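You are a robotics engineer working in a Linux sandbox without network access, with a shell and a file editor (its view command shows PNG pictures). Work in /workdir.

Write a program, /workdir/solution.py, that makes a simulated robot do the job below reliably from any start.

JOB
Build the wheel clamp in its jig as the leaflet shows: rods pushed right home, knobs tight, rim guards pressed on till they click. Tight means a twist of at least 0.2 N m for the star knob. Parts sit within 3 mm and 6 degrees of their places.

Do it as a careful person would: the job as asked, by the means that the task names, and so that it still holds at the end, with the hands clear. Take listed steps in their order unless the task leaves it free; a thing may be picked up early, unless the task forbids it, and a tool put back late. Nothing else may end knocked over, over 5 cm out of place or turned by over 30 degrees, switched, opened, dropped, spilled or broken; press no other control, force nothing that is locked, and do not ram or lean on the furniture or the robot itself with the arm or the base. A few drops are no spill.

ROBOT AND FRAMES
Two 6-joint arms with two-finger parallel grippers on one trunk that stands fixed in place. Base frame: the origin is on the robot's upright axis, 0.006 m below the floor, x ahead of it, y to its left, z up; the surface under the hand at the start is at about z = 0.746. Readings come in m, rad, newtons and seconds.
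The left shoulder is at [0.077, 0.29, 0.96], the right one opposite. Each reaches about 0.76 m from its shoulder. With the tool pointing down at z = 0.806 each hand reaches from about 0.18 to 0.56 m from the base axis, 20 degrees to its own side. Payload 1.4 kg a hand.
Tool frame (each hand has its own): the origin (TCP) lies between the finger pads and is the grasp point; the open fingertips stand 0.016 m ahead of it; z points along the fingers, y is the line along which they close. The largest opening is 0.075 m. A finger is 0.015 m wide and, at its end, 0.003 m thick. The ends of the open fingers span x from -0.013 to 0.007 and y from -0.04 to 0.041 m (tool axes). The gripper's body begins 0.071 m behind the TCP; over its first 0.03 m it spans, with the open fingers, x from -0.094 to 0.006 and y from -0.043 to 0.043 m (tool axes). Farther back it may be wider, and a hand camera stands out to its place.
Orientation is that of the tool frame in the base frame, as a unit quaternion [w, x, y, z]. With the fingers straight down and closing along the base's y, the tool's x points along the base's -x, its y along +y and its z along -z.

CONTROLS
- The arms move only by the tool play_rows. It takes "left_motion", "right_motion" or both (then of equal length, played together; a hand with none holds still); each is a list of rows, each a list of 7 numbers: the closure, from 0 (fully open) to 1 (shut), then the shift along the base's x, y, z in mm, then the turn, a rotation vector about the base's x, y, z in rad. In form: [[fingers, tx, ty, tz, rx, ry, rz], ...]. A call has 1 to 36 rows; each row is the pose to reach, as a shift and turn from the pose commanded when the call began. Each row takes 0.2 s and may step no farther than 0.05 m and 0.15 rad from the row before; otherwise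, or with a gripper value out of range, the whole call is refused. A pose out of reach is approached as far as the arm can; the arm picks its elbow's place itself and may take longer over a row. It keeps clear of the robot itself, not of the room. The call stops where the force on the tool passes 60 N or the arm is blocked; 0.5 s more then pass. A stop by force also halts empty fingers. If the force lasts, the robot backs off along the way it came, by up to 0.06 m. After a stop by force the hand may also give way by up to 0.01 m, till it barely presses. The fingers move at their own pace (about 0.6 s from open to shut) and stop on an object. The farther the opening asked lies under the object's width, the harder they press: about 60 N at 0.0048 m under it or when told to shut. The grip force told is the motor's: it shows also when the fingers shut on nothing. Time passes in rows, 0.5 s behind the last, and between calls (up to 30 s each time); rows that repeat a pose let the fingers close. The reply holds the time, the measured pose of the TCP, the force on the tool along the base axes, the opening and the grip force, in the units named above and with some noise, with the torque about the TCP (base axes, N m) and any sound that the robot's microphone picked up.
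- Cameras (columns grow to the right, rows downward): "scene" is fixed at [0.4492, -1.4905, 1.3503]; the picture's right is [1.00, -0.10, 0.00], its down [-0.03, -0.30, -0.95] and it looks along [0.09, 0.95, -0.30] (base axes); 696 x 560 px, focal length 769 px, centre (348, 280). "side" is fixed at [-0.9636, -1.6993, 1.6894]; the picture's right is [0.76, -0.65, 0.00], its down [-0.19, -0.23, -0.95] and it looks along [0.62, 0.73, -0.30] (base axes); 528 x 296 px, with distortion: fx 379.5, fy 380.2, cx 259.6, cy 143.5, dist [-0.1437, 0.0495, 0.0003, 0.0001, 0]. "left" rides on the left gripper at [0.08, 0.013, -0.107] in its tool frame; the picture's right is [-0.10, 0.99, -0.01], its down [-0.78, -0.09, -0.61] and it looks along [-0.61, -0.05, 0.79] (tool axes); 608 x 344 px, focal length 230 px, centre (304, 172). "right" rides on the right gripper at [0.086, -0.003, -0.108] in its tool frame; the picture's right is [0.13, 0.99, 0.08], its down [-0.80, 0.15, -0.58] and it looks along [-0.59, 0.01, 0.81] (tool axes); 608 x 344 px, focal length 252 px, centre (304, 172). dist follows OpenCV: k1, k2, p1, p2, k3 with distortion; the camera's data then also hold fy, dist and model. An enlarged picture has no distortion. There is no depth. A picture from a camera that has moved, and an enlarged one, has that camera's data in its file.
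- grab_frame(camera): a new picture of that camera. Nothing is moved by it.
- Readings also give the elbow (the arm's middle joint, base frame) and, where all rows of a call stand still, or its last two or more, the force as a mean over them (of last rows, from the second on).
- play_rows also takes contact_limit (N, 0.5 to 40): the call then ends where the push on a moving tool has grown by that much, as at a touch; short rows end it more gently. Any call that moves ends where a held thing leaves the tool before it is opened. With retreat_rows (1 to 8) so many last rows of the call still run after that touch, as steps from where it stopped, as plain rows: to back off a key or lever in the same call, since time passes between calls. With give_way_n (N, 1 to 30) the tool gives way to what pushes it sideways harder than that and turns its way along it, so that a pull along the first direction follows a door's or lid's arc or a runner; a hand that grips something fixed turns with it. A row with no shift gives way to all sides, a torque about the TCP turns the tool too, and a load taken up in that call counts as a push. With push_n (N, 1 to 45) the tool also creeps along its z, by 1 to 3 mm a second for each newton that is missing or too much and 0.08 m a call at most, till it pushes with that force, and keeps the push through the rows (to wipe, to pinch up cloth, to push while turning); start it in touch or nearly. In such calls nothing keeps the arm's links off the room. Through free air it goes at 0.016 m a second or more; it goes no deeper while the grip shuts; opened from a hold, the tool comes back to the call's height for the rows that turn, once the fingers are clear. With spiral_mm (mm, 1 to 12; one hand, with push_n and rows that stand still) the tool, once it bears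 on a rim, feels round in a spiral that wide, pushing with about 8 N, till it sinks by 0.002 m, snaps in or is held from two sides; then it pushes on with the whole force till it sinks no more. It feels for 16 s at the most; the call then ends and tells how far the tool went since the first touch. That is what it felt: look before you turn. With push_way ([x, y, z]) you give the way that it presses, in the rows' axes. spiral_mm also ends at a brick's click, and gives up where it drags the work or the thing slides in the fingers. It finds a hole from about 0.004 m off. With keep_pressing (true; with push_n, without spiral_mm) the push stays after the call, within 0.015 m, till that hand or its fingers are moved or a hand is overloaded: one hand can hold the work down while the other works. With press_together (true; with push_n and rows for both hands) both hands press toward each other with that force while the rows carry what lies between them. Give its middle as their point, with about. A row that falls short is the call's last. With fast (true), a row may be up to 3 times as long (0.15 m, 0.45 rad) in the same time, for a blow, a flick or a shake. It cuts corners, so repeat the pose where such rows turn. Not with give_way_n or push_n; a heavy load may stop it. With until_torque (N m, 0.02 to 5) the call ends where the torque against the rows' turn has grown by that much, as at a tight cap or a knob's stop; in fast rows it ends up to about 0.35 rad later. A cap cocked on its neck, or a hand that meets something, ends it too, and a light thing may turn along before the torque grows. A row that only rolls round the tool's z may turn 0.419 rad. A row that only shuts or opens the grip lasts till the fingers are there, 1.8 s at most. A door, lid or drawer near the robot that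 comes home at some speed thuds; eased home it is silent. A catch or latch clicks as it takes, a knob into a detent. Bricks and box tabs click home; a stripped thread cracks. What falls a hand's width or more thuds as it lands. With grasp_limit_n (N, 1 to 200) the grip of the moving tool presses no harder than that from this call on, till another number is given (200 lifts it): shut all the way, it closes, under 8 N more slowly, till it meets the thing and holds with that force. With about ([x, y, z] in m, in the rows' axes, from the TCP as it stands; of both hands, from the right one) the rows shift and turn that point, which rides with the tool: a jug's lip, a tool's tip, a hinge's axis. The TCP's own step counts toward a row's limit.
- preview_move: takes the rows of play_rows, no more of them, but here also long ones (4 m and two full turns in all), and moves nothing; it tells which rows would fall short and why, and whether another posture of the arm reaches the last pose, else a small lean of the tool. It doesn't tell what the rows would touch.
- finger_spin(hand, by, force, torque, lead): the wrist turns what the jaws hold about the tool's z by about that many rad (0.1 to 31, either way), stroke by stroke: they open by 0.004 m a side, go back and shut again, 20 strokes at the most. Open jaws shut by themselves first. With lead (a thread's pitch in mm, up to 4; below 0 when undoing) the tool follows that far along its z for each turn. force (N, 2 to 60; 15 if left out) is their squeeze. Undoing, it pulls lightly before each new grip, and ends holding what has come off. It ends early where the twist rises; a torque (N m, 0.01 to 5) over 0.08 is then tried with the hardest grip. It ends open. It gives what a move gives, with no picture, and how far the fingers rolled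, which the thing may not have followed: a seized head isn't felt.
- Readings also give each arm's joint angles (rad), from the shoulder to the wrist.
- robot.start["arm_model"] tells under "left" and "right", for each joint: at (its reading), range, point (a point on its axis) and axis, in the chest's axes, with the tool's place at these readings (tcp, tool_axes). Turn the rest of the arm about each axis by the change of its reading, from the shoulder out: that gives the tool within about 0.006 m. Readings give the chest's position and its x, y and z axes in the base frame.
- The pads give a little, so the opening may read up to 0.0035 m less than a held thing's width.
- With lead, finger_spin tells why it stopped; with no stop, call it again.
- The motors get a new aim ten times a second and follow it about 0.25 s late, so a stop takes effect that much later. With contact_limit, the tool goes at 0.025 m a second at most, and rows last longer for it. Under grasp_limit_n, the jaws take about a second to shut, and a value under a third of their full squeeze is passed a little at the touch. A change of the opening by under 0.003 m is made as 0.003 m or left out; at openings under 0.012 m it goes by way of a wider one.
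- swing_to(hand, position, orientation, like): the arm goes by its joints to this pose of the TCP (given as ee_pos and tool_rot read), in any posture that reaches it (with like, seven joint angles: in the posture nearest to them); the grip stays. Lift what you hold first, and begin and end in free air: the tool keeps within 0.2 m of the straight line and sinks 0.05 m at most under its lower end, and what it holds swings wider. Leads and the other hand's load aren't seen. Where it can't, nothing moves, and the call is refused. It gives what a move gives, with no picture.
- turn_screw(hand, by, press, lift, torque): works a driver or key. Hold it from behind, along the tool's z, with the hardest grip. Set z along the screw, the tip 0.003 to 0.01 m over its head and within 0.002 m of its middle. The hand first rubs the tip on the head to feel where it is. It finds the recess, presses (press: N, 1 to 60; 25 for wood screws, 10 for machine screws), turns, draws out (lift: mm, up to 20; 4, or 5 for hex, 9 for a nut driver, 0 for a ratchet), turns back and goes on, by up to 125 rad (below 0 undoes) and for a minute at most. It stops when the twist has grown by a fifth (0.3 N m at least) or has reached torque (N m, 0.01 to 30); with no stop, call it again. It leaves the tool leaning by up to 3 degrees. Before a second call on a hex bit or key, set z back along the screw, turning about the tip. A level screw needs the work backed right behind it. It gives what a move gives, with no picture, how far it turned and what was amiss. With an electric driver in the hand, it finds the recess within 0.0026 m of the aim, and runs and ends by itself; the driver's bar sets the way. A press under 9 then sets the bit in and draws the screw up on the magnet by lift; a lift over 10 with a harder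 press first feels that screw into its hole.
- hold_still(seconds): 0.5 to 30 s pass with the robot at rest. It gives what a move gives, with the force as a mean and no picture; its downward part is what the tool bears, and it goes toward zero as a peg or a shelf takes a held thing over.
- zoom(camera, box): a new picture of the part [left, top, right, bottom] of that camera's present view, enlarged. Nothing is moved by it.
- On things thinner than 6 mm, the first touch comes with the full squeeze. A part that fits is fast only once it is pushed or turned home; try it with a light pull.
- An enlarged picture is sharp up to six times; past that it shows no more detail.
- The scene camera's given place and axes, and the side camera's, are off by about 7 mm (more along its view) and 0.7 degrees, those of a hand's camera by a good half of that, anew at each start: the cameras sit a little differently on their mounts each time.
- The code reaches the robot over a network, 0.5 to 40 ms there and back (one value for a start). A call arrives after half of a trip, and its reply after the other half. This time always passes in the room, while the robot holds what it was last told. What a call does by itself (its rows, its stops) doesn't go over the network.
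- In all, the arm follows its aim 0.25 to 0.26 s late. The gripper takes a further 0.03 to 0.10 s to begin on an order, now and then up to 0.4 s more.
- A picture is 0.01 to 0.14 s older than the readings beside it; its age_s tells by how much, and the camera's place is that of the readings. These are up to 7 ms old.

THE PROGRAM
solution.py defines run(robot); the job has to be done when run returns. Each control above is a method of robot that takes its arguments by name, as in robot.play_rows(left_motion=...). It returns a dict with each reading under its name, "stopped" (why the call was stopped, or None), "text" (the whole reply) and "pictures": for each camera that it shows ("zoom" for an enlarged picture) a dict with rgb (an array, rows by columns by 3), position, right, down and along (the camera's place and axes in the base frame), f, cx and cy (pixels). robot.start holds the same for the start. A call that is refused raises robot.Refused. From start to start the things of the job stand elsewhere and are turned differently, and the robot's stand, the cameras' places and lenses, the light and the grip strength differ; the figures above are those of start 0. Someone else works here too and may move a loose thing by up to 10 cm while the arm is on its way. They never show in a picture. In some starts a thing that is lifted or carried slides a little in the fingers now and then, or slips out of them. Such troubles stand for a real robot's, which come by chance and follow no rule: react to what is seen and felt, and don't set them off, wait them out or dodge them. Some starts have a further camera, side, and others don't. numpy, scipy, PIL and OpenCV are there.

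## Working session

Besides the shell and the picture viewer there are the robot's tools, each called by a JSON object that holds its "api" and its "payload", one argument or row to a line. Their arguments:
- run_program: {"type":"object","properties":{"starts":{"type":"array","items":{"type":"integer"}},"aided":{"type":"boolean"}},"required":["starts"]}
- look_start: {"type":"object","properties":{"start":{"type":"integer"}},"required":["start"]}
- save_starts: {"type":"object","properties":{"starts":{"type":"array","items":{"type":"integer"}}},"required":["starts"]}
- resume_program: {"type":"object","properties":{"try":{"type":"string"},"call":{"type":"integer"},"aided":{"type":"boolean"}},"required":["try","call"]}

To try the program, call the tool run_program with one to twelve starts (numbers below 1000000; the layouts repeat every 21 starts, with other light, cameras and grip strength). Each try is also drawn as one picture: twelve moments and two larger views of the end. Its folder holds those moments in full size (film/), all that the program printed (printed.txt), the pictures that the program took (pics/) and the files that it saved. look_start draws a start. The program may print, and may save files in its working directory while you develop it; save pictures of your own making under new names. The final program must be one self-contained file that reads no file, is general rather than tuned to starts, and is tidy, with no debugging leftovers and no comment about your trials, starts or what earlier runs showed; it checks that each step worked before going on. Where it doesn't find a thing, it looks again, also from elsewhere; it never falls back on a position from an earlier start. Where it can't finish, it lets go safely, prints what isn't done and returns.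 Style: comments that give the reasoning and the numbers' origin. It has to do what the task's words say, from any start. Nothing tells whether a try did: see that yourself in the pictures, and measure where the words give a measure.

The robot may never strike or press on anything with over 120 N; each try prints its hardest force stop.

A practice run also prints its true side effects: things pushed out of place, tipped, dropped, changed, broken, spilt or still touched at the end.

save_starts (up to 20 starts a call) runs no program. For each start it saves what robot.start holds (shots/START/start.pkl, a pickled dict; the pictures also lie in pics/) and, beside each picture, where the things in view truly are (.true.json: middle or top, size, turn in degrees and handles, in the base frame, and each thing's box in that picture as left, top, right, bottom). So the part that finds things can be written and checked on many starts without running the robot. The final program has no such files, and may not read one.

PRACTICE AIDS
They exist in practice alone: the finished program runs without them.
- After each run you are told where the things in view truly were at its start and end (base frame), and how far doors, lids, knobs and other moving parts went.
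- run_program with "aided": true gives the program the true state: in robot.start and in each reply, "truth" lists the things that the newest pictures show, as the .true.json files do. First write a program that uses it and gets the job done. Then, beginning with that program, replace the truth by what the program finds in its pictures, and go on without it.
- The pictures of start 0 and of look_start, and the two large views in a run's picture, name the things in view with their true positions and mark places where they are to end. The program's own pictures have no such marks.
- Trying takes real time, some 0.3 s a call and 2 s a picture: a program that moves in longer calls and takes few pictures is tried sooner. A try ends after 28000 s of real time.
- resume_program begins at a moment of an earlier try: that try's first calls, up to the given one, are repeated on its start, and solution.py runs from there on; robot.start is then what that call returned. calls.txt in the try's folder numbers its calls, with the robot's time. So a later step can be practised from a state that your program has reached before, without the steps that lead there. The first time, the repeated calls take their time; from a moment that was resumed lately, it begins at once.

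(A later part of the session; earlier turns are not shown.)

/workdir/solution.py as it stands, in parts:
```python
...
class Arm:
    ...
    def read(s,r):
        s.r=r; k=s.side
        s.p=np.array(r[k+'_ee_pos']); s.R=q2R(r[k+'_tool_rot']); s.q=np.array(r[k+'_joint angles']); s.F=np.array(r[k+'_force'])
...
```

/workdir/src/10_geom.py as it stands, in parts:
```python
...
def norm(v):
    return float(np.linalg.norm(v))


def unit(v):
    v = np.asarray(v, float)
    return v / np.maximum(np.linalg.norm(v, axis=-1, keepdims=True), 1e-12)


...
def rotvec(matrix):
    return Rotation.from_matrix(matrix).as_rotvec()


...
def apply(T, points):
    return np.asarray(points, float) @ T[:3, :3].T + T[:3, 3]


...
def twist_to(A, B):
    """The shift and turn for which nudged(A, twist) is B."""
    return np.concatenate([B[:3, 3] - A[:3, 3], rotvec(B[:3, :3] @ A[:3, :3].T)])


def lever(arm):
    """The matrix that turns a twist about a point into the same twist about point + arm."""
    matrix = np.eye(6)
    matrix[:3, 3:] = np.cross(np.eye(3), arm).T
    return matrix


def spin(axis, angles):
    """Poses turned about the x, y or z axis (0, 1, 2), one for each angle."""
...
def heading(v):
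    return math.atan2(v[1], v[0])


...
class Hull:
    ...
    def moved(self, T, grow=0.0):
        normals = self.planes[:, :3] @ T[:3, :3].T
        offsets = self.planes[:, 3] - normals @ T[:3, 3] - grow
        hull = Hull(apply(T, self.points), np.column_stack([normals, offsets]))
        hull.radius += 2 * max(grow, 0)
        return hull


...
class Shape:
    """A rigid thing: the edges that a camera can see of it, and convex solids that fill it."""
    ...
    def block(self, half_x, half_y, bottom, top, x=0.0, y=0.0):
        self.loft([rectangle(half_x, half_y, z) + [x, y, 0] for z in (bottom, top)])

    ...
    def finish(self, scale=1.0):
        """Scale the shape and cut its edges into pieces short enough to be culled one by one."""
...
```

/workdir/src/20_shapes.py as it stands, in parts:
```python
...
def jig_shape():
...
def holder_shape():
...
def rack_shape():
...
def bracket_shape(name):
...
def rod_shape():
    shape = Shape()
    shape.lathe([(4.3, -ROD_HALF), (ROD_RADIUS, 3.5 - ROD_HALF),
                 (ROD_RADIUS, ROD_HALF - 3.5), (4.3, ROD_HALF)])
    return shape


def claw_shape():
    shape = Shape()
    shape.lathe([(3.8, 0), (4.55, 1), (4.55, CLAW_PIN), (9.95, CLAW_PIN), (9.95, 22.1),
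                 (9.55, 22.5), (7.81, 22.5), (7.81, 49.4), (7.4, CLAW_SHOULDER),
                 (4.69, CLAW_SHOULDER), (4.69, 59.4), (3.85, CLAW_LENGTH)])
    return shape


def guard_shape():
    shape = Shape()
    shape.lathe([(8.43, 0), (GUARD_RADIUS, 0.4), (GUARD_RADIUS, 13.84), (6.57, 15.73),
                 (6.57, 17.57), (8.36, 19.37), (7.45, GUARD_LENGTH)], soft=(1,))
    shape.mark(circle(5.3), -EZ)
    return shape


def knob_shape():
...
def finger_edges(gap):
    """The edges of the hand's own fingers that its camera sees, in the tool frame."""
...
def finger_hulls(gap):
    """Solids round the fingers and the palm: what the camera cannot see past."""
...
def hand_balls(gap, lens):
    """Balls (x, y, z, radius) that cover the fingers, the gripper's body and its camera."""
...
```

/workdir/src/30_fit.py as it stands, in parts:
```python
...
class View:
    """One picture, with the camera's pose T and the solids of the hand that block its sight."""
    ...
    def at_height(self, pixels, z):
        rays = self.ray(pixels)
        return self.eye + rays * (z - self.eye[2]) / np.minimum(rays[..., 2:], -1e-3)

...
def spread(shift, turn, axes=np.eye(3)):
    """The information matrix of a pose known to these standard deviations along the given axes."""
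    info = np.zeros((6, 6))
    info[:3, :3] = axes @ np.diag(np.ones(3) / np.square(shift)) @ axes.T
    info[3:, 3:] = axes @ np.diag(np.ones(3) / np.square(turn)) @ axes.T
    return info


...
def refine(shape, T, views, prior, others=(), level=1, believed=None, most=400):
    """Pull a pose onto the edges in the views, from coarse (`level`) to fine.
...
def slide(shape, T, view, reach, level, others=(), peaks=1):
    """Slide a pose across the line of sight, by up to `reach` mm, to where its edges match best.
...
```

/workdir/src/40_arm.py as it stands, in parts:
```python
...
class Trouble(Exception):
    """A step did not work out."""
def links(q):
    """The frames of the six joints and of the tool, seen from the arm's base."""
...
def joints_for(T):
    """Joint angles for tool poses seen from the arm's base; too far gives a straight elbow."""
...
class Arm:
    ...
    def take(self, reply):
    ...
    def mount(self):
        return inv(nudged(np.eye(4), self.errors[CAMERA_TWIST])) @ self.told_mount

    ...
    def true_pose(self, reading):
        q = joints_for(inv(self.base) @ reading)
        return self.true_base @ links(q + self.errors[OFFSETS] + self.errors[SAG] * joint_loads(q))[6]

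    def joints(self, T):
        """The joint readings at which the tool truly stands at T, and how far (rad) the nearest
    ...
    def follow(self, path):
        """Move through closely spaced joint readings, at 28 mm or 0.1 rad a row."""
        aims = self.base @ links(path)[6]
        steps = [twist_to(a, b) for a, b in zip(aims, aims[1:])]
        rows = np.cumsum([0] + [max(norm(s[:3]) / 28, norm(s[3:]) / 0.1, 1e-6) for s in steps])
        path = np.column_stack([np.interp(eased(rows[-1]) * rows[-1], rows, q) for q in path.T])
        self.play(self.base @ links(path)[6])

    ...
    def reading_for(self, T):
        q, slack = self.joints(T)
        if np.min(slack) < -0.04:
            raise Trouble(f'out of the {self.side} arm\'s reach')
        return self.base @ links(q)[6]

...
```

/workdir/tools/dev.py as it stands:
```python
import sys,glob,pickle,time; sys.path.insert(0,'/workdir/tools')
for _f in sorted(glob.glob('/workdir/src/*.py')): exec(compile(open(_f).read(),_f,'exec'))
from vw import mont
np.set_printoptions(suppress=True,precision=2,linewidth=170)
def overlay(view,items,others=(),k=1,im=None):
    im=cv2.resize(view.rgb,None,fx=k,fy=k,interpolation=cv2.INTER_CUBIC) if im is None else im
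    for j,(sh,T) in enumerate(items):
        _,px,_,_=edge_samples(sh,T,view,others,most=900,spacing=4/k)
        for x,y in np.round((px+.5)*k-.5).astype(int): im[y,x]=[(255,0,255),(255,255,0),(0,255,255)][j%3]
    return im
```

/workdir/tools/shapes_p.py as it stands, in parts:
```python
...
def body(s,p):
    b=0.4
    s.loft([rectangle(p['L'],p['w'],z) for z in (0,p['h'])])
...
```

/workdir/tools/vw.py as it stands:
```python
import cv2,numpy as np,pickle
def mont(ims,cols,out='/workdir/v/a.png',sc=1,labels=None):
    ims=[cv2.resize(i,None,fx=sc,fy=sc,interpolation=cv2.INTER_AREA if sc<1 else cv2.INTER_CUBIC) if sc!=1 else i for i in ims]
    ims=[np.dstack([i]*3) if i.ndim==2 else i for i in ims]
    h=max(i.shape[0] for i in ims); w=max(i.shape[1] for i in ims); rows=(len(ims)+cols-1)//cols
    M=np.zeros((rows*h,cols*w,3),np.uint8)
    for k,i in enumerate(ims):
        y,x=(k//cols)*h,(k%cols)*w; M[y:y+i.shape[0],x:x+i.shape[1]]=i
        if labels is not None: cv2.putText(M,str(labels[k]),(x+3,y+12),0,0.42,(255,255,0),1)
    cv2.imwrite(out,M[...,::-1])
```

```bash
cd /workdir && cat > src/25_kinds.py <<'E'


def facing(towards, tilt):
    """Tool poses whose fingers close level and lean by `tilt` from straight down to a heading."""
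    return spin(2, towards) @ spin(1, math.pi - np.asarray(tilt))


def grips(frame, reach, tilts):
    """Tool poses that take a part from above at the origin of `frame`, closing along its y, with
    the lowest corner of the fingers `reach` mm below that point."""
    tip, corners = np.array([1, 0, 10]), np.array([[7, 0, 16], [-3.5, 0, 16]])
    poses = []
    for G in facing(0, np.array(tilts) * DEG):
        down = -G[2, :3]
        pad = tip + down * (((corners - tip) @ down).max() - reach)
        poses.append(frame @ G @ at(*-pad))
    return poses


class Kind:
    """What all things of one name share.
    twins: the turns that leave such a thing looking the same.
    rests: the poses in which it can lie on the plane z = 0, the usual one first.
    grips: (cost, width between the fingers, tool poses in the thing's frame)."""

    def __init__(self, name, shape, scale, twins=np.eye(4)[None], rests=(np.eye(4),), grips=()):
        self.name, self.shape, self.twins = name, shape.finish(scale), twins
        self.round = len(twins) >= 36
        self.middle = self.shape.bounds.mean(0)
        self.rests = np.array(rests)
        self.grips = np.array([G for _, _, poses in grips for G in poses]).reshape(-1, 4, 4)
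        self.costs = np.array([cost for cost, _, poses in grips for _ in poses])
        self.widths = np.array([width * scale for _, width, poses in grips for _ in poses])
        self.rests[:, :3, 3] *= scale
        self.grips[:, :3, 3] *= scale


def make_kinds(scale):
    def turns(count):
        return spin(2, np.arange(count) * 2 * math.pi / count)

    def sideways(z, reach, tilts):
        """Grips on a round part that lies on its side, from either end."""
        return [G for end in turns(2) for G in grips(at(z=z) @ spin(1, 90 * DEG) @ end, reach, tilts)]

    # Past -30 degrees the gripper's body would meet the table, past 50 the camera.
    tilts = range(-30, 51, 5)
    lying = spin(1, -90 * DEG)
    leaflet = Shape()
    leaflet.block(110, 260, 0, 280)
    kinds = [Kind('jig', jig_shape(), scale), Kind('holder', holder_shape(), scale),
             Kind('rack', rack_shape(), scale, turns(2)), Kind('leaflet', leaflet, 1.0)]
    for name, half in HALF_WIDTH.items():
        ways = 2 if name == 'end bracket' else 1
        kinds.append(Kind(name, bracket_shape(name), scale, turns(3 - ways), grips=[
            (0, 2 * half, grips(at(z=21) @ way, 11, tilts)) for way in turns(ways)]))
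    kinds.append(Kind('guide rod', rod_shape(), scale,
                      np.vstack([turns(36), spin(0, math.pi) @ turns(36)]), [at(z=ROD_RADIUS) @ lying],
                      [(0, 2 * ROD_RADIUS, sideways(25, 4.6, (-10, 0, 10, 20)))]))
    kinds.append(Kind('star knob', knob_shape(), scale, turns(6), grips=[
        (0, 32, grips(at(z=21), 7, tilts))]))
    kinds.append(Kind('clamp claw', claw_shape(), scale, turns(36), grips=[
        (0, 15.6, grips(at(z=36), 10, tilts))]))
    kinds.append(Kind('rim guard', guard_shape(), scale, turns(36),
                      [at(z=GUARD_RADIUS) @ lying, np.eye(4), at(z=GUARD_LENGTH) @ spin(1, math.pi)],
                      [(0, 2 * GUARD_RADIUS, grips(at(z=9), 7, tilts)),
                       (0, 2 * GUARD_RADIUS, sideways(8, 6, tilts)),
                       (1, 2 * GUARD_RADIUS, grips(at(z=7) @ spin(1, math.pi), 7, tilts)),
                       (1, GUARD_LENGTH, [G for way in (-90, 90) for G in grips(
                           at(z=GUARD_LENGTH / 2) @ spin(1, 90 * DEG) @ spin(2, way * DEG), 6.5, tilts)])]))
    return {kind.name: kind for kind in kinds}


class Thing:
    def __init__(self, kind, T):
        self.kind, self.T = kind, T
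        self.name, self.shape = kind.name, kind.shape
        self.seat = None  # where it belongs, once it has been built in

    @property
    def middle(self):
        return apply(self.T, self.kind.middle)

    @property
    def corners(self):
        return apply(self.T, self.shape.corners)

    def distance(self, points, far):
        """How far points are from the thing, exact up to `far` mm."""
        def outside(p, low, high):
            beyond = np.maximum(low - p, p - high)
            return np.linalg.norm(np.maximum(beyond, 0), axis=-1) + np.minimum(beyond.max(-1), 0)

        local = apply(inv(self.T), points)
        out = outside(local, *self.shape.bounds)
        near = np.flatnonzero(out < far)
        out[near] = outside(local[near, None], self.shape.boxes[:, 0], self.shape.boxes[:, 1]).min(1)
        return out
E
cat > src/50_bench.py <<'E'


# ---------------------------------------------------------------------------------------------
# The bench: what stands where, and how a hand gets about without touching it.
# ---------------------------------------------------------------------------------------------

ROOMY = 25.0  # mm of clearance beyond which more is of no use
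SIGHT = 18 * DEG  # the middle of the camera's free sight, from the tool's z towards the fingers


class Bench:
    def __init__(self, robot):
        self.arms = [Arm(robot, 'right'), Arm(robot, 'left')]
        self.scale = 1.0
        self.kinds = make_kinds(self.scale)
        self.things = []
        self.jig = None
        self.table = 746.0  # as the task gives it, till it is measured
        self.unseen = 90.0  # till the bench is surveyed, anything up to this height may stand on it

    def hulls(self, without=None, near=None):
        """The solids that may hide something; with `near`, only those within 200 mm of it."""
        return [hull.moved(thing.T) for thing in self.things if thing is not without
                and (near is None or thing.distance(near[None], 0)[0] < 200)
                for hull in thing.shape.hulls]

    def clearance(self, tools, balls, without=(), table=True):
        """For each tool pose, the least distance of the balls that ride on it from anything."""
        centres = np.einsum('nij,bj->nbi', tools[:, :3, :3], balls[:, :3]) + tools[:, None, :3, 3]
        centres, radii = centres.reshape(-1, 3), np.tile(balls[:, 3], len(tools))
        bottoms = centres[:, 2] - radii
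        free = np.minimum(bottoms - self.table - self.unseen, ROOMY) if table else np.full(len(radii), ROOMY)
        for thing in self.things:
            if thing not in without:
                low, high = thing.corners.min(0), thing.corners.max(0)
                near = np.flatnonzero(bottoms < high[2] + ROOMY)
                for k in (0, 1):
                    off = np.abs(centres[near, k] - (low[k] + high[k]) / 2) - radii[near]
                    near = near[off < (high[k] - low[k]) / 2 + ROOMY]
                if len(near):
                    gaps = thing.distance(centres[near], ROOMY + radii[near]) - radii[near]
                    free[near] = np.minimum(free[near], gaps)
        return free.reshape(len(tools), len(balls)).min(1)

    def balls(self, arm, gap=None):
        """The hand and what it holds, as balls in the tool frame."""
        balls = hand_balls(max(arm.gap, arm.opening) if gap is None else gap, arm.mount[:3, 3])
        if arm.load is None:
            return balls
        low, high = arm.load.shape.bounds
        grid = itertools.product(*(np.linspace(a, b, 2 + int((b - a) / 14)) for a, b in zip(low, high)))
        points = apply(arm.hold, list(grid))
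        return np.vstack([balls, np.column_stack([points, np.zeros(len(points))])])

    def travel(self, arm, T):
        """Bring the tool to T through free air: up, across and down, as low as is safe."""
        balls = self.balls(arm)
        ends = np.array([arm.true_pose(arm.aim), T])
        first, last = joints_for(inv(arm.base) @ np.array([arm.aim, arm.reading_for(T)]))
        best = (-math.inf, None)
        for height in self.table + np.array([0, 60, 90, 120, 150, 180, 220, 270]):
            for drawn_in in (0, 0.15, 0.35):
                over = ends.copy()
                over[:, 2, 3] = np.maximum(over[:, 2, 3], height)
                over[:, :2, 3] += drawn_in * (arm.base[:2, 3] - over[:, :2, 3])
                stops = [first, *np.clip(arm.joints(over)[0], JOINT_LOW + 0.03, JOINT_HIGH - 0.03), last]
                path = np.vstack([np.linspace(a, b, 2 + int(np.abs(b - a).max() / 0.025))
                                  for a, b in zip(stops, stops[1:])])
                tools = arm.true_pose(arm.base @ links(path)[6])
                free = self.clearance(tools, balls, [arm.load])
                gone = np.cumsum(np.r_[0, np.linalg.norm(np.diff(tools[:, :3, 3], axis=0), axis=1)])
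                # The ends may be tight; away from them the path has to gain room, up to 18 mm.
                needed = np.minimum(np.minimum(free[0] + gone / 5, free[-1] + (gone[-1] - gone) / 5) - 2, 18)
                spare = (free - needed).min()
                if spare >= 0:
                    return arm.follow(path)
                if spare > best[0] and free.min() > min(free[0], free[-1], 6) - 3:
                    best = (spare, path)
        if best[1] is None:
            raise Trouble(f'no free way for the {arm.side} hand')
        arm.follow(best[1])

    def park(self, arm):
        """Hold a hand high over its own side of the bench, out of the other one's way."""
        outward = math.copysign(25 * DEG, arm.base[1, 3])
        T = arm.true_base @ spin(2, outward) @ at(260, 0, 0) @ facing(0, 15 * DEG)
        if norm(twist_to(arm.tool, T)[:3]) > 30:
            self.travel(arm, T)

    def viewpoints(self, arm, point, distances, slopes, rolls=(0,)):
        """Reachable, free tool poses that show a point in the camera's free sight, along lines
        `slopes` degrees from the upright. Returns them with their joint readings."""
        grid = np.array(list(itertools.product(distances, slopes, range(-180, 180, 15), rolls)), float)
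        slope, towards, roll = grid[:, 1:].T * DEG
        tools = facing(towards, slope) @ spin(2, roll)
        tools[:, :3, 3] = point - grid[:, :1] * tools[:, :3, 2]
        tools = tools @ spin(1, SIGHT) @ at(*-arm.mount[:3, 3])
        q, slack = arm.joints(tools)
        good = (slack > 0.1) & (tools[:, 0, 3] > 170) & (np.abs(q[:, 0]) < 1.3)
        good[good] = self.clearance(tools[good], self.balls(arm), [arm.load]) > 20
        return tools[good], q[good]
E
cat > src/60_calibrate.py <<'E'


# ---------------------------------------------------------------------------------------------
# Calibration. The hands truly stand up to 8 degrees and some cm from their readings, far more
# than the fits of this kit allow. Each hand looks at its own fingers and at the bolted jig from
# several postures; that gives the arms' errors, the jig's place, the table and the kit's size.
# ---------------------------------------------------------------------------------------------

CALIBRATION_VIEWS = 8


def blobs(view, hue, width, least=12):
    """The middles of the strongly coloured patches of a hue (degrees), largest first."""
    h, s, v = cv2.split(cv2.cvtColor(cv2.blur(view.rgb, (3, 3)), cv2.COLOR_RGB2HSV))
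    mask = (np.abs((2.0 * h - hue + 180) % 360 - 180) < width) & (s > 100) & (v > 40)
    _, _, stats, middles = cv2.connectedComponentsWithStats(mask.astype(np.uint8))
    areas = stats[1:, cv2.CC_STAT_AREA]
    return [middles[1 + k] for k in np.argsort(-areas) if areas[k] >= least]


def spot_jig(bench, view):
    """The best fit of the jig to any orange and blue patches that lie a pocket's pitch apart."""
    shape, best = bench.kinds['jig'].shape, Fit(None)
    for pixels in itertools.product(blobs(view, 20, 16)[:6], blobs(view, 222, 22)[:6]):
        orange, blue = view.at_height(pixels, bench.table + POCKET_FLOOR)
        ratio = -POCKET_Y['sliding bracket'] * bench.scale / max(norm(blue - orange), 1)
        if 0.65 < ratio < 1.4:
            middle = view.eye + ratio * (blue - view.eye) - POCKET_FLOOR * EZ
            T = at(*middle) @ spin(2, heading(blue - orange) - 90 * DEG)
            for _ in range(3):
                fit = refine(shape, T, [view], spread(30, 6 * DEG), level=2)
                T = fit.T
            if fit.count > 150 and fit.score > best.score:
                best = fit
    return best


def fit_fingers(arm, views):
    """Where the open fingers lie in the tool frame that the camera's told place implies."""
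    shape = finger_edges(arm.gap)
    views = [View(v.rgb, v.f, *(v.centre + 0.5), arm.told_mount) for v in views]
    starts = [found for depth in range(-15, 16, 3) for found in
              slide(shape, at(*unit(views[0].eye) * depth), views[0], 14, 1)]
    fits = [refine(shape, T, views, spread(4, 0.4 * DEG), believed=np.eye(4))
            for _, T in sorted(starts, key=lambda found: -found[0])[:3]]
    return max(fits, key=lambda fit: fit.score)


def whitener(covariance):
    return np.linalg.inv(np.linalg.cholesky(covariance))


class Calibration:
    """Least squares over all sightings of the jig and of the fingers."""

    def __init__(self, bench):
        self.bench = bench
        self.sightings = {arm: [] for arm in bench.arms}
        self.fingers = {}
        self.jig = None  # x, y, z, heading, size

    def add(self, view, fit):
        seen = inv(view.T) @ fit.T
        axes = np.kron(np.eye(2), view.T[:3, :3])
        # The arm model itself is good to about 0.5 mm and 0.1 degrees at the camera.
        model = lever(seen[:3, 3]) @ np.linalg.inv(spread(0.5, 0.1 * DEG)) @ lever(seen[:3, 3]).T
        picture = np.linalg.inv(axes.T @ fit.info @ axes) + np.linalg.inv(spread(0.2, 0.1 * DEG))
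        seen[:3, 3] /= self.bench.scale
        self.sightings[view.arm].append((view.reading, seen, whitener(model + picture)))
        if self.jig is None:
            self.jig = np.r_[fit.T[:3, 3], heading(fit.T[:3, 0]), self.bench.scale]

    def residuals(self, x):
        self.jig = x[:5]
        jig = at(*x[:3]) @ spin(2, x[3])
        out = [[(x[4] - 1.03) / 0.05]]
        for arm, deviations in zip(self.bench.arms, x[5:].reshape(2, -1)):
            arm.errors = USUAL_ERRORS + ERROR_SPREAD * deviations
            out.append(deviations)
            if arm in self.fingers:
                fit = self.fingers[arm]
                weight = np.linalg.cholesky(fit.info + spread(100, 1)).T / 2
                out.append(weight @ (arm.errors[CAMERA_TWIST] - twist_to(np.eye(4), fit.T)))
            if self.sightings[arm]:
                readings, seen, weights = map(np.array, zip(*self.sightings[arm]))
                tools = arm.true_pose(readings)
                expected = np.linalg.inv(tools @ arm.mount) @ jig
                miss = np.hstack([expected[:, :3, 3] - x[4] * seen[:, :3, 3],
                                  rotvec(expected[:, :3, :3] @ seen[:, :3, :3].transpose(0, 2, 1))])
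                out.append(np.einsum('nij,nj->ni', weights, miss).ravel())
                out.append((tools - readings)[:, :3, 3].mean(0) / 8)
        return np.concatenate(out)

    def solve(self):
        bench = self.bench
        x = np.concatenate([self.jig] + [(arm.errors - USUAL_ERRORS) / ERROR_SPREAD for arm in bench.arms])
        steps = np.r_[10, 10, 10, 0.03, 0.03, np.ones(len(x) - 5)]
        self.residuals(least_squares(self.residuals, x, x_scale=steps, loss='soft_l1', f_scale=2.5,
                                     max_nfev=15).x)
        bench.table, bench.scale = self.jig[2], self.jig[4]
        bench.kinds = make_kinds(bench.scale)
        bench.jig = Thing(bench.kinds['jig'], at(*self.jig[:3]) @ spin(2, self.jig[3]))
        # The leaflet's stand is behind the jig; the hands keep out of all the room it may take.
        bench.things = [bench.jig, Thing(bench.kinds['leaflet'], bench.jig.T @ at(x=320))]


def first_sight(bench, arm):
    """Look over the middle of the bench, from one place after another, till the jig shows."""
    spots = [(520, 60), (450, -60), (450, 200), (620, 0), (520, -200), (520, 320)]
    for x, y in ([bench.jig.T[:2, 3]] if bench.jig else []) + spots:
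        tools, q = bench.viewpoints(arm, np.array([x, y, bench.table]), (360, 400), (35, 45))
        if len(tools):
            bench.travel(arm, tools[np.argmin(np.abs(q[:, 4:]).sum(1) + np.abs(tools[:, 0, 1]))])
            view = arm.look()
            fit = spot_jig(bench, view)
            if fit.score > 0.35:
                return view, fit
    raise Trouble('the jig was not found')


def calibrate(bench):
    calibration = Calibration(bench)
    for arm in bench.arms:
        arm.opening = WIDEST_GAP
        bench.park(arm)
    for arm in bench.arms:
        tips = finger_edges(arm.gap).start
        finger_views = [arm.look(tips, 12)]
        calibration.add(*first_sight(bench, arm))
        finger_views.append(arm.look(tips, 12))
        calibration.fingers[arm] = fit_fingers(arm, finger_views)
        calibration.solve()
        tools, q = bench.viewpoints(arm, bench.jig.middle, (230, 290, 350), range(15, 66, 10),
                                    range(-60, 61, 30))
        # Postures as unlike as can be tell the joints' errors apart.
        chosen = [int(np.argmin(np.abs(q[:, 4:]).sum(1)))]
        while len(chosen) < 2 * CALIBRATION_VIEWS:
            unlike = np.linalg.norm((q[:, None] - q[chosen]) * [2, 1, 1, 1, 1, 0.5], axis=2)
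            chosen.append(int(np.argmax(unlike.min(1))))
        chosen[:CALIBRATION_VIEWS] = sorted(chosen[:CALIBRATION_VIEWS], key=lambda k: q[k, 5])
        for k in chosen:
            if len(calibration.sightings[arm]) > CALIBRATION_VIEWS or arm.joints(tools[k])[1] < 0:
                continue
            bench.travel(arm, tools[k])
            view = arm.look(bench.jig.corners, 10)
            for _, T in slide(bench.jig.shape, bench.jig.T, view, 40, 2):
                for _ in range(2):
                    fit = refine(bench.jig.shape, T, [view], spread(10, 3 * DEG), level=2, most=800)
                    T = fit.T
                if fit.score > 0.35:
                    calibration.add(view, fit)
                    calibration.solve()
        bench.park(arm)
        if len(calibration.sightings[arm]) < 5:
            raise Trouble(f'the {arm.side} camera could not measure the jig')
    return calibration
E
cat > tools/build.py <<'E'
#!/usr/bin/env python3
# build.py [dev file ...]: concatenates src/*.py (+ dev hooks) into solution.py
import sys,glob
s=''.join(open(f).read() for f in sorted(glob.glob('/workdir/src/*.py')))
for f in sys.argv[1:]: s+='\n\n'+open(f).read()
open('/workdir/solution.py','w').write(s); compile(s,'solution.py','exec'); print(s.count('\n'),'lines')
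E
cat > exp/hook.py <<'E'
# ---- dev hooks ----
import pickle, time, traceback, base64, zlib
np.set_printoptions(suppress=True,precision=2,linewidth=200)
LOG=[]; TRUTH={}
class Rec:
    def __init__(s,robot): s.r=robot; s.start=robot.start; s.Refused=robot.Refused; s.n=0; s.clock=0; s.last=robot.start; s.truth=robot.start.get('truth')
    def __getattr__(s,k):
        def f(**kw):
            r=getattr(s.r,k)(**kw); s.n+=1; s.clock=r.get('clock',s.clock); s.last=r
            if r.get('truth') and r.get('pictures'): s.truth=r['truth']
            extra=[l for l in r['text'].split('\n') if l and not l.startswith(('left_','right_','clock','chest'))]
            if extra and not r.get('pictures'): print('   #%d'%s.n,k,extra)
            return r
        return f
def P(*a): print('[%d %.0fs]'%(ROBOT.n,ROBOT.clock),*a)
def tw(t): return np.r_[t[:3],t[3:]/DEG]
_look=Arm.look
def look(self,*a,**k):
    v=_look(self,*a,**k); v.n=ROBOT.n
    LOG.append(dict(n=v.n,side=self.side,f=v.f,c=v.centre+.5,T=v.T,reading=v.reading,gap=self.gap,mount=self.mount,truth=ROBOT.last.get('truth'),fits=[])); v.log=LOG[-1]
    return v
Arm.look=look
def dev_run(body):
    def run(robot):
        global ROBOT
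        ROBOT=Rec(robot); t=time.process_time()
        try: body(ROBOT)
        except Exception: print(traceback.format_exc())
        P('end; cpu %.0f'%(time.process_time()-t))
        pickle.dump(LOG,open('log.pkl','wb')); print('\n'*3000)
    return run
E
cat > exp/e6.py <<'E'
_add=Calibration.add
def add(s,view,fit):
    P('jig',view.arm.side,'score %.2f'%fit.score,fit.count,'pred err',tw(twist_to(s.bench.jig.T,fit.T)) if s.bench.jig else fit.T[:3,3]); view.log['fits'].append(('jig',fit.T,s.bench.scale)); _add(s,view,fit)
Calibration.add=add
@dev_run
def run(robot):
    b=Bench(robot); c=calibrate(b)
    P('jig',c.jig[:3],c.jig[3]/DEG,'scale %.4f'%c.jig[4])
    for a in b.arms:
        e=a.errors; P(a.side,'off',e[OFFSETS]/DEG,'sag',e[SAG]/DEG,'base',tw(e[BASE_TWIST]),'cam',tw(e[CAMERA_TWIST]),'fing',tw(twist_to(np.eye(4),c.fingers[a].T)),'%.2f'%c.fingers[a].score)
        for r,seen,w in c.sightings[a]:
            s=seen.copy(); s[:3,3]*=b.scale; print('   res',tw(twist_to(b.jig.T,a.true_pose(r)@a.mount@s)))
    # survey pictures
    for a in b.arms:
        sg=np.sign(a.base[1,3])
        for x,y in [(280,0),(280,250),(280,480),(480,500),(480,260),(480,20),(680,20),(680,260),(680,480)]:
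            tools,q=b.viewpoints(a,np.array([x,y*sg+(40 if sg>0 else -20),b.table]),(280,320),range(10,60,5))
            k=np.argmin(np.abs(q[:,4:]).sum(1)+np.abs(np.arccos(-(tools@spin(1,-SIGHT))[:,2,2])-30*DEG)*3)
            b.travel(a,tools[k]); v=a.look(); v.log['tag']='survey'
        if sg<0:
            pt=apply(b.jig.T,[320,0,130]); tools,q=b.viewpoints(a,pt,(400,450,500),(60,70))
            b.travel(a,tools[np.argmin(np.abs(tools[:,0,1]))]); v=a.look(apply(b.jig.T,[[230,-200,0],[230,200,0],[400,200,260],[400,-200,260]])); v.log['tag']='leaflet'
        b.park(a)
    pickle.dump(dict(jig=c.jig,errors=[a.errors for a in b.arms]),open('cal.pkl','wb'))
E
python3 tools/build.py exp/hook.py exp/e6.py
```

```text
1200 lines
```

{"api": "run_program", "payload": {
  "starts": [0,6],
  "aided": true
}}

```text
start 0: the program ran to its end; ended at 11 s after 6 calls; force stops 0; side effects: none; picture: runs/009_start0/film.png
truly, at the start (base frame, m): end bracket middle [0.624, 0.329, 0.761], turned 100.0 degrees; head carriage middle [0.361, 0.375, 0.767], turned -129.0 degrees; sliding bracket middle [0.468, 0.47, 0.767], turned 1.0 degrees; guide rod middle [0.321, 0.015, 0.752], turned -178.0 degrees; guide rod middle [0.424, 0.062, 0.752], turned -175.0 degrees; clamp claw middle [0.492, -0.306, 0.776], turned -147.0 degrees; clamp claw middle [0.569, -0.329, 0.776], turned 156.0 degrees; clamp claw middle [0.707, -0.271, 0.776], turned 81.0 degrees; clamp claw middle [0.638, -0.112, 0.776], turned 62.0 degrees; star knob middle [0.568, -0.154, 0.76], turned -154.0 degrees; star knob middle [0.721, -0.175, 0.76], turned -150.0 degrees; rim guard middle [0.479, -0.156, 0.755], turned 150.0 degrees; rim guard middle [0.325, -0.253, 0.755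], turned -50.0 degrees; rim guard middle [0.422, -0.455, 0.755], turned 158.0 degrees; rim guard middle [0.407, -0.4, 0.762], turned 31.0 degrees
truly, at the end (base frame, m): end bracket middle [0.624, 0.329, 0.761], turned 100.0 degrees; head carriage middle [0.361, 0.375, 0.767], turned -129.0 degrees; sliding bracket middle [0.468, 0.47, 0.767], turned 1.0 degrees; guide rod middle [0.321, 0.015, 0.752], turned -178.0 degrees; guide rod middle [0.424, 0.062, 0.752], turned -175.0 degrees; clamp claw middle [0.492, -0.306, 0.776], turned -147.0 degrees; clamp claw middle [0.569, -0.329, 0.776], turned 156.0 degrees; clamp claw middle [0.707, -0.271, 0.776], turned 81.0 degrees; clamp claw middle [0.638, -0.112, 0.776], turned 62.0 degrees; star knob middle [0.568, -0.154, 0.76], turned -154.0 degrees; star knob middle [0.721, -0.175, 0.76], turned -150.0 degrees; rim guard middle [0.479, -0.156, 0.755], turned 150.0 degrees; rim guard middle [0.325, -0.253, 0.755], turned -50.0 degrees; rim guard middle [0.422, -0.455, 0.755], turned 158.0 degrees; rim guard middle [0.407, -0.4, 0.762], turned 31.0 degrees

start 6: the program ran to its end; ended at 10 s after 6 calls; force stops 0; side effects: none; picture: runs/009_start6/film.png
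truly, at the start (base frame, m): end bracket middle [0.54, 0.393, 0.756], turned -16.0 degrees; head carriage middle [0.416, 0.374, 0.762], turned -170.0 degrees; sliding bracket middle [0.73, 0.433, 0.762], turned -16.0 degrees; guide rod middle [0.387, 0.071, 0.747], turned -179.0 degrees; guide rod middle [0.514, 0.073, 0.747], turned 180.0 degrees; clamp claw middle [0.713, -0.314, 0.772], turned -150.0 degrees; clamp claw middle [0.441, -0.183, 0.779], turned 71.0 degrees; clamp claw middle [0.772, -0.239, 0.772], turned 0.0 degrees; clamp claw middle [0.55, -0.311, 0.772], turned -13.0 degrees; star knob middle [0.755, -0.068, 0.755], turned 93.0 degrees; star knob middle [0.637, -0.154, 0.755], turned -152.0 degrees; rim guard middle [0.382, -0.226, 0.749], turned -109.0 degrees; rim guard middle [0.428, -0.308, 0.757], turned -65.0 degrees; rim guard middle [0.394, -0.28, 0.749], turned -104.0 degrees; rim guard middle [0.43, -0.474, 0.749], turned 134.0 degrees
truly, at the end (base frame, m): end bracket middle [0.54, 0.393, 0.756], turned -16.0 degrees; head carriage middle [0.416, 0.374, 0.762], turned -170.0 degrees; sliding bracket middle [0.73, 0.433, 0.762], turned -16.0 degrees; guide rod middle [0.387, 0.071, 0.747], turned -179.0 degrees; guide rod middle [0.514, 0.073, 0.747], turned 180.0 degrees; clamp claw middle [0.713, -0.314, 0.772], turned -150.0 degrees; clamp claw middle [0.441, -0.183, 0.779], turned 71.0 degrees; clamp claw middle [0.772, -0.239, 0.772], turned 0.0 degrees; clamp claw middle [0.55, -0.311, 0.772], turned -13.0 degrees; star knob middle [0.755, -0.068, 0.755], turned 93.0 degrees; star knob middle [0.637, -0.154, 0.755], turned -152.0 degrees; rim guard middle [0.382, -0.226, 0.749], turned -109.0 degrees; rim guard middle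 [0.428, -0.308, 0.757], turned -65.0 degrees; rim guard middle [0.394, -0.28, 0.749], turned -104.0 degrees; rim guard middle [0.43, -0.474, 0.749], turned 134.0 degrees
```

```bash
cd /workdir && cat > tools/pr <<'E'
#!/bin/bash
# pr RUN START [tail]
grep -v '^$' /workdir/runs/*$1_start$2/printed.txt | cut -c1-${4:-230} | tail -n ${3:-60}
E
chmod +x tools/pr; tools/pr 009 0; wc -l src/*
```

```text
   #1 play_rows ["right joints allow a turn about the tool's z of: [2.094, -2.094]"]
   #2 play_rows ["left joints allow a turn about the tool's z of: [2.094, -2.094]"]
   #4 play_rows ["right joints allow a turn about the tool's z of: [1.92, -2.269]"]
[5 10s] jig right score 0.54 339 pred err [544.46  81.57 738.33]
Traceback (most recent call last):
  File "solution.py", line 1170, in run
    try: body(ROBOT)
         ~~~~^^^^^^^
  File "solution.py", line 1183, in run
    b=Bench(robot); c=calibrate(b)
                      ~~~~~~~~~^^^
  File "solution.py", line 1116, in calibrate
    calibration.fingers[arm] = fit_fingers(arm, finger_views)
                               ~~~~~~~~~~~^^^^^^^^^^^^^^^^^^^
  File "solution.py", line 1031, in fit_fingers
    return max(fits, key=lambda fit: fit.score)
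ValueError: max() iterable argument is empty
[6 10s] end; cpu 0
  218 src/10_geom.py
  155 src/20_shapes.py
   98 src/25_kinds.py
  210 src/30_fit.py
  203 src/40_arm.py
  101 src/50_bench.py
  156 src/60_calibrate.py
 1141 total
```

```bash
cd /workdir && sed -i 's/arm.look(tips, 12)/arm.look(apply(arm.tool, tips), 12)/' src/60_calibrate.py && sed -i "s/('left_','right_','clock','chest')/('left','right','clock','chest')/" exp/hook.py && python3 tools/build.py exp/hook.py exp/e6.py
```

```text
1200 lines
```

{"api": "run_program", "payload": {
  "starts": [0],
  "aided": true
}}

```text
start 0: the program ran to its end; ended at 149 s after 84 calls; force stops 0; side effects: none; picture: runs/010_start0/film.png
truly, at the start (base frame, m): end bracket middle [0.624, 0.329, 0.761], turned 100.0 degrees; head carriage middle [0.361, 0.375, 0.767], turned -129.0 degrees; sliding bracket middle [0.468, 0.47, 0.767], turned 1.0 degrees; guide rod middle [0.321, 0.015, 0.752], turned -178.0 degrees; guide rod middle [0.424, 0.062, 0.752], turned -175.0 degrees; clamp claw middle [0.492, -0.306, 0.776], turned -147.0 degrees; clamp claw middle [0.569, -0.329, 0.776], turned 156.0 degrees; clamp claw middle [0.707, -0.271, 0.776], turned 81.0 degrees; clamp claw middle [0.638, -0.112, 0.776], turned 62.0 degrees; star knob middle [0.568, -0.154, 0.76], turned -154.0 degrees; star knob middle [0.721, -0.175, 0.76], turned -150.0 degrees; rim guard middle [0.479, -0.156, 0.755], turned 150.0 degrees; rim guard middle [0.325, -0.253, 0.755], turned -50.0 degrees; rim guard middle [0.422, -0.455, 0.755], turned 158.0 degrees; rim guard middle [0.407, -0.4, 0.762], turned 31.0 degrees
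truly, at the end (base frame, m): end bracket middle [0.624, 0.329, 0.761], turned 100.0 degrees; head carriage middle [0.361, 0.375, 0.767], turned -129.0 degrees; sliding bracket middle [0.468, 0.47, 0.767], turned 1.0 degrees; guide rod middle [0.321, 0.015, 0.752], turned -178.0 degrees; guide rod middle [0.424, 0.062, 0.752], turned -175.0 degrees; clamp claw middle [0.492, -0.306, 0.776], turned -147.0 degrees; clamp claw middle [0.569, -0.329, 0.776], turned 156.0 degrees; clamp claw middle [0.707, -0.271, 0.776], turned 81.0 degrees; clamp claw middle [0.638, -0.112, 0.776], turned 62.0 degrees; star knob middle [0.568, -0.154, 0.76], turned -154.0 degrees; star knob middle [0.721, -0.175, 0.76], turned -150.0 degrees; rim guard middle [0.479, -0.156, 0.755], turned 150.0 degrees; rim guard middle [0.325, -0.253, 0.755], turned -50.0 degrees; rim guard middle [0.422, -0.455, 0.755], turned 158.0 degrees; rim guard middle [0.407, -0.4, 0.762], turned 31.0 degrees
```

```bash
cd /workdir; tools/pr 010 0 70 330
```

```text
[5 10s] jig right score 0.55 337 pred err [542.98  81.73 737.65]
[8 16s] jig right score 0.67 587 pred err [ 1.36  2.07 10.89  1.01 -3.07 -1.36]
[10 18s] jig right score 0.73 617 pred err [-2.41  0.57  1.56 -0.11  0.08  0.11]
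[12 21s] jig right score 0.63 642 pred err [ 0.72 -2.92 -0.19  0.22  0.09 -0.43]
[14 26s] jig right score 0.55 653 pred err [ 0.92  0.03 -0.6   0.33  0.43  0.04]
[16 30s] jig right score 0.67 658 pred err [-0.66  0.65  1.7   0.34 -0.28  0.05]
[18 33s] jig right score 0.62 610 pred err [ 0.94 -1.1  -1.01 -0.21 -0.28 -0.6 ]
[20 36s] jig right score 0.58 623 pred err [-0.65 -0.44 -1.06 -0.05  0.34 -0.04]
[22 39s] jig right score 0.63 600 pred err [-1.17  1.41 -0.68  0.32  0.23  0.29]
[26 49s] jig left score 0.53 346 pred err [-11.5    1.92  -9.04   0.7    1.05  -0.54]
[29 54s] jig left score 0.55 607 pred err [ 1.16 -1.73  0.44 -0.55  0.58 -0.29]
[31 57s] jig left score 0.61 637 pred err [-0.95 -0.8  -1.59 -0.44  0.94 -0.08]
[33 61s] jig left score 0.63 589 pred err [-0.47 -0.2  -0.23  0.11 -0.52 -0.05]
[35 65s] jig left score 0.66 623 pred err [-0.92  0.4   0.45 -0.18 -0.04 -0.18]
[37 69s] jig left score 0.61 671 pred err [ 0.22 -0.43 -0.04 -0.12 -0.   -0.1 ]
[39 72s] jig left score 0.73 604 pred err [ 0.74  2.34 -0.16  0.26  0.02  0.21]
[41 76s] jig left score 0.66 649 pred err [-0.55 -0.95 -0.16  0.25  0.05 -0.13]
[43 78s] jig left score 0.63 666 pred err [ 0.29  0.15 -0.83  0.01 -0.03 -0.06]
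[44 85s] jig [543.1   81.76 744.72] 3.8803160427817547 scale 0.9979
[44 85s] right off [-0.63 -0.03  0.51 -0.46 -1.78  4.76] sag [ 0.    0.02  0.05  0.28  0.76 -0.  ] base [ 2.37 -2.55  3.59 -0.03 -0.06 -0.  ] cam [-3.1   0.3   1.22 -0.36  0.36  0.07] fing [-3.36  0.36  1.39 -0.3   0.07  0.18] 0.80
   res [-0.72 -0.03 -1.63 -0.13 -0.13  0.01]
   res [ 0.72 -0.59 -0.38 -0.01  0.03  0.11]
   res [-0.63  0.97  0.96 -0.16  0.07  0.24]
   res [ 0.51 -1.65  0.64 -0.13  0.07 -0.26]
   res [ 0.66 -1.04  0.1   0.06  0.22 -0.09]
   res [-0.85  0.62  0.66  0.24 -0.1   0.11]
   res [ 0.36 -0.29 -0.04 -0.01 -0.18 -0.35]
   res [ 0.02 -0.56 -0.37 -0.09  0.1  -0.19]
   res [-0.6   1.04 -0.24  0.12  0.12  0.21]
[44 85s] left off [ 0.39 -0.4   0.08 -0.73 -0.07  0.09] sag [0.   0.04 0.02 0.43 0.46 0.  ] base [-1.7   1.34  1.39  0.01 -0.1   0.  ] cam [ 5.87  6.86 -3.18  0.1   0.24  0.03] fing [ 5.83  6.77 -3.38 -0.04  0.01 -0.21] 0.80
   res [ 0.56  0.28 -0.86  0.32 -0.37  0.19]
   res [ 0.14  0.35  0.23 -0.1   0.26  0.18]
   res [ 0.11 -0.44  0.39 -0.16  0.17 -0.14]
   res [-0.54 -0.73 -0.43  0.01 -0.06  0.02]
   res [-0.66 -0.    0.18 -0.1  -0.   -0.12]
   res [ 0.29 -0.29 -0.   -0.17 -0.05 -0.09]
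   res [0.61 1.43 0.2  0.09 0.05 0.19]
   res [-0.35 -0.66 -0.01  0.19  0.04 -0.11]
   res [ 0.18  0.17 -0.65  0.   -0.02 -0.05]
[84 149s] end; cpu 7
```

```bash
cd /workdir && cat >> tools/dev.py <<'E'
def rundir(run,start): return glob.glob(f'/workdir/runs/*{run}_start{start}')[0]
def load_views(d,tag=None,ns=None):
    out=[]
    for L in pickle.load(open(d+'/log.pkl','rb')):
        if (tag is None or L.get('tag')==tag) and (ns is None or L['n'] in ns):
            rgb=cv2.imread(glob.glob(f"{d}/pics/{L['n']:03d}_*.png")[0])[...,::-1].copy()
            v=View(rgb,L['f'],*L['c'],L['T'],[h.moved(inv(L['mount']),1.2) for h in finger_hulls(L['gap'])]); v.log=L; v.n=L['n']; out.append(v)
    return out
E
cat > /tmp/a.py <<'E'
import sys; sys.path.insert(0,'/workdir/tools')
from dev import *
d=rundir('010',0); V=load_views(d,'survey')+load_views(d,'leaflet')
mont([v.rgb[::-1,::-1] for v in V],4,sc=0.65,labels=[v.n for v in V])
E
python3 /tmp/a.py; ls runs/010_start0/pics | head -20; du -sh runs/010_start0; df -h /workdir | tail -1
```

```text
000_left.json
000_left.png
000_right.json
000_right.png
000_scene.json
000_scene.png
000_side.json
000_side.png
004_zoom.json
004_zoom.png
006_right.json
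006_right.png
007_zoom.json
007_zoom.png
010_zoom.json
010_zoom.png
012_zoom.json
012_zoom.png
015_zoom.json
015_zoom.png
18M	runs/010_start0
/dev/vda        252G  2.0G   80G   3% /Traceback (most recent call last):
  File "/tmp/a.py", line 3, in <module>
    d=rundir('010',0); V=load_views(d,'survey')+load_views(d,'leaflet')
                         ~~~~~~~~~~^^^^^^^^^^^^
  File "/workdir/tools/dev.py", line 16, in load_views
    rgb=cv2.imread(glob.glob(f"{d}/pics/{L['n']:03d}_*.png")[0])[...,::-1].copy()
                   ~~~~~~~~~~~~~~~~~~~~~~~~~~~~~~~~~~~~~~~~~^^^
IndexError: list index out of range
```

View /workdir/v/a.png

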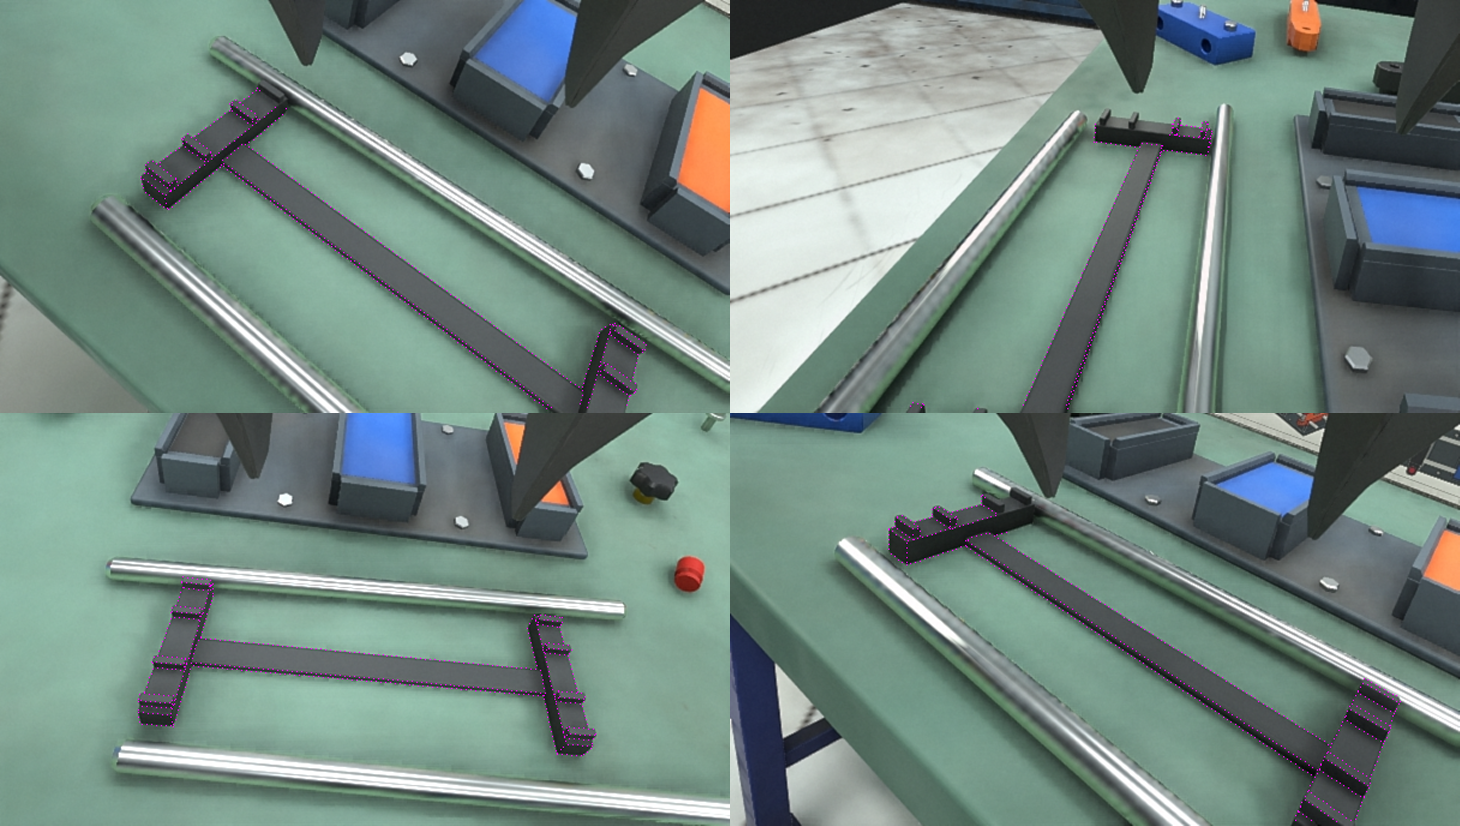

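```bash
cd /workdir && python3 - <<'E'
s=open('tools/dev.py').read()
s=s.replace("for L in pickle.load(open(d+'/log.pkl','rb')):","files=sorted((f for f in glob.glob(d+'/pics/*.png') if '/000_' not in f),key=lambda f:int(f.split('/')[-1].split('_')[0])); log=pickle.load(open(d+'/log.pkl','rb'))\n    for L,fn in zip(log,files[-len(log):]):")
s=s.replace("""glob.glob(f"{d}/pics/{L['n']:03d}_*.png")[0]""","fn")
open('tools/dev.py','w').write(s)
E
python3 /tmp/a.py; head -12 runs/010_start0/calls.txt
```

```text
1 2.4 s play_rows
2 5.5 s play_rows
3 5.6 s zoom
4 10.3 s play_rows
5 10.3 s grab_frame
6 10.5 s zoom
7 15.7 s play_rows
8 15.7 s zoom
9 18.3 s play_rows
10 18.3 s zoom
11 21.1 s play_rows
12 21.2 s zoom
```

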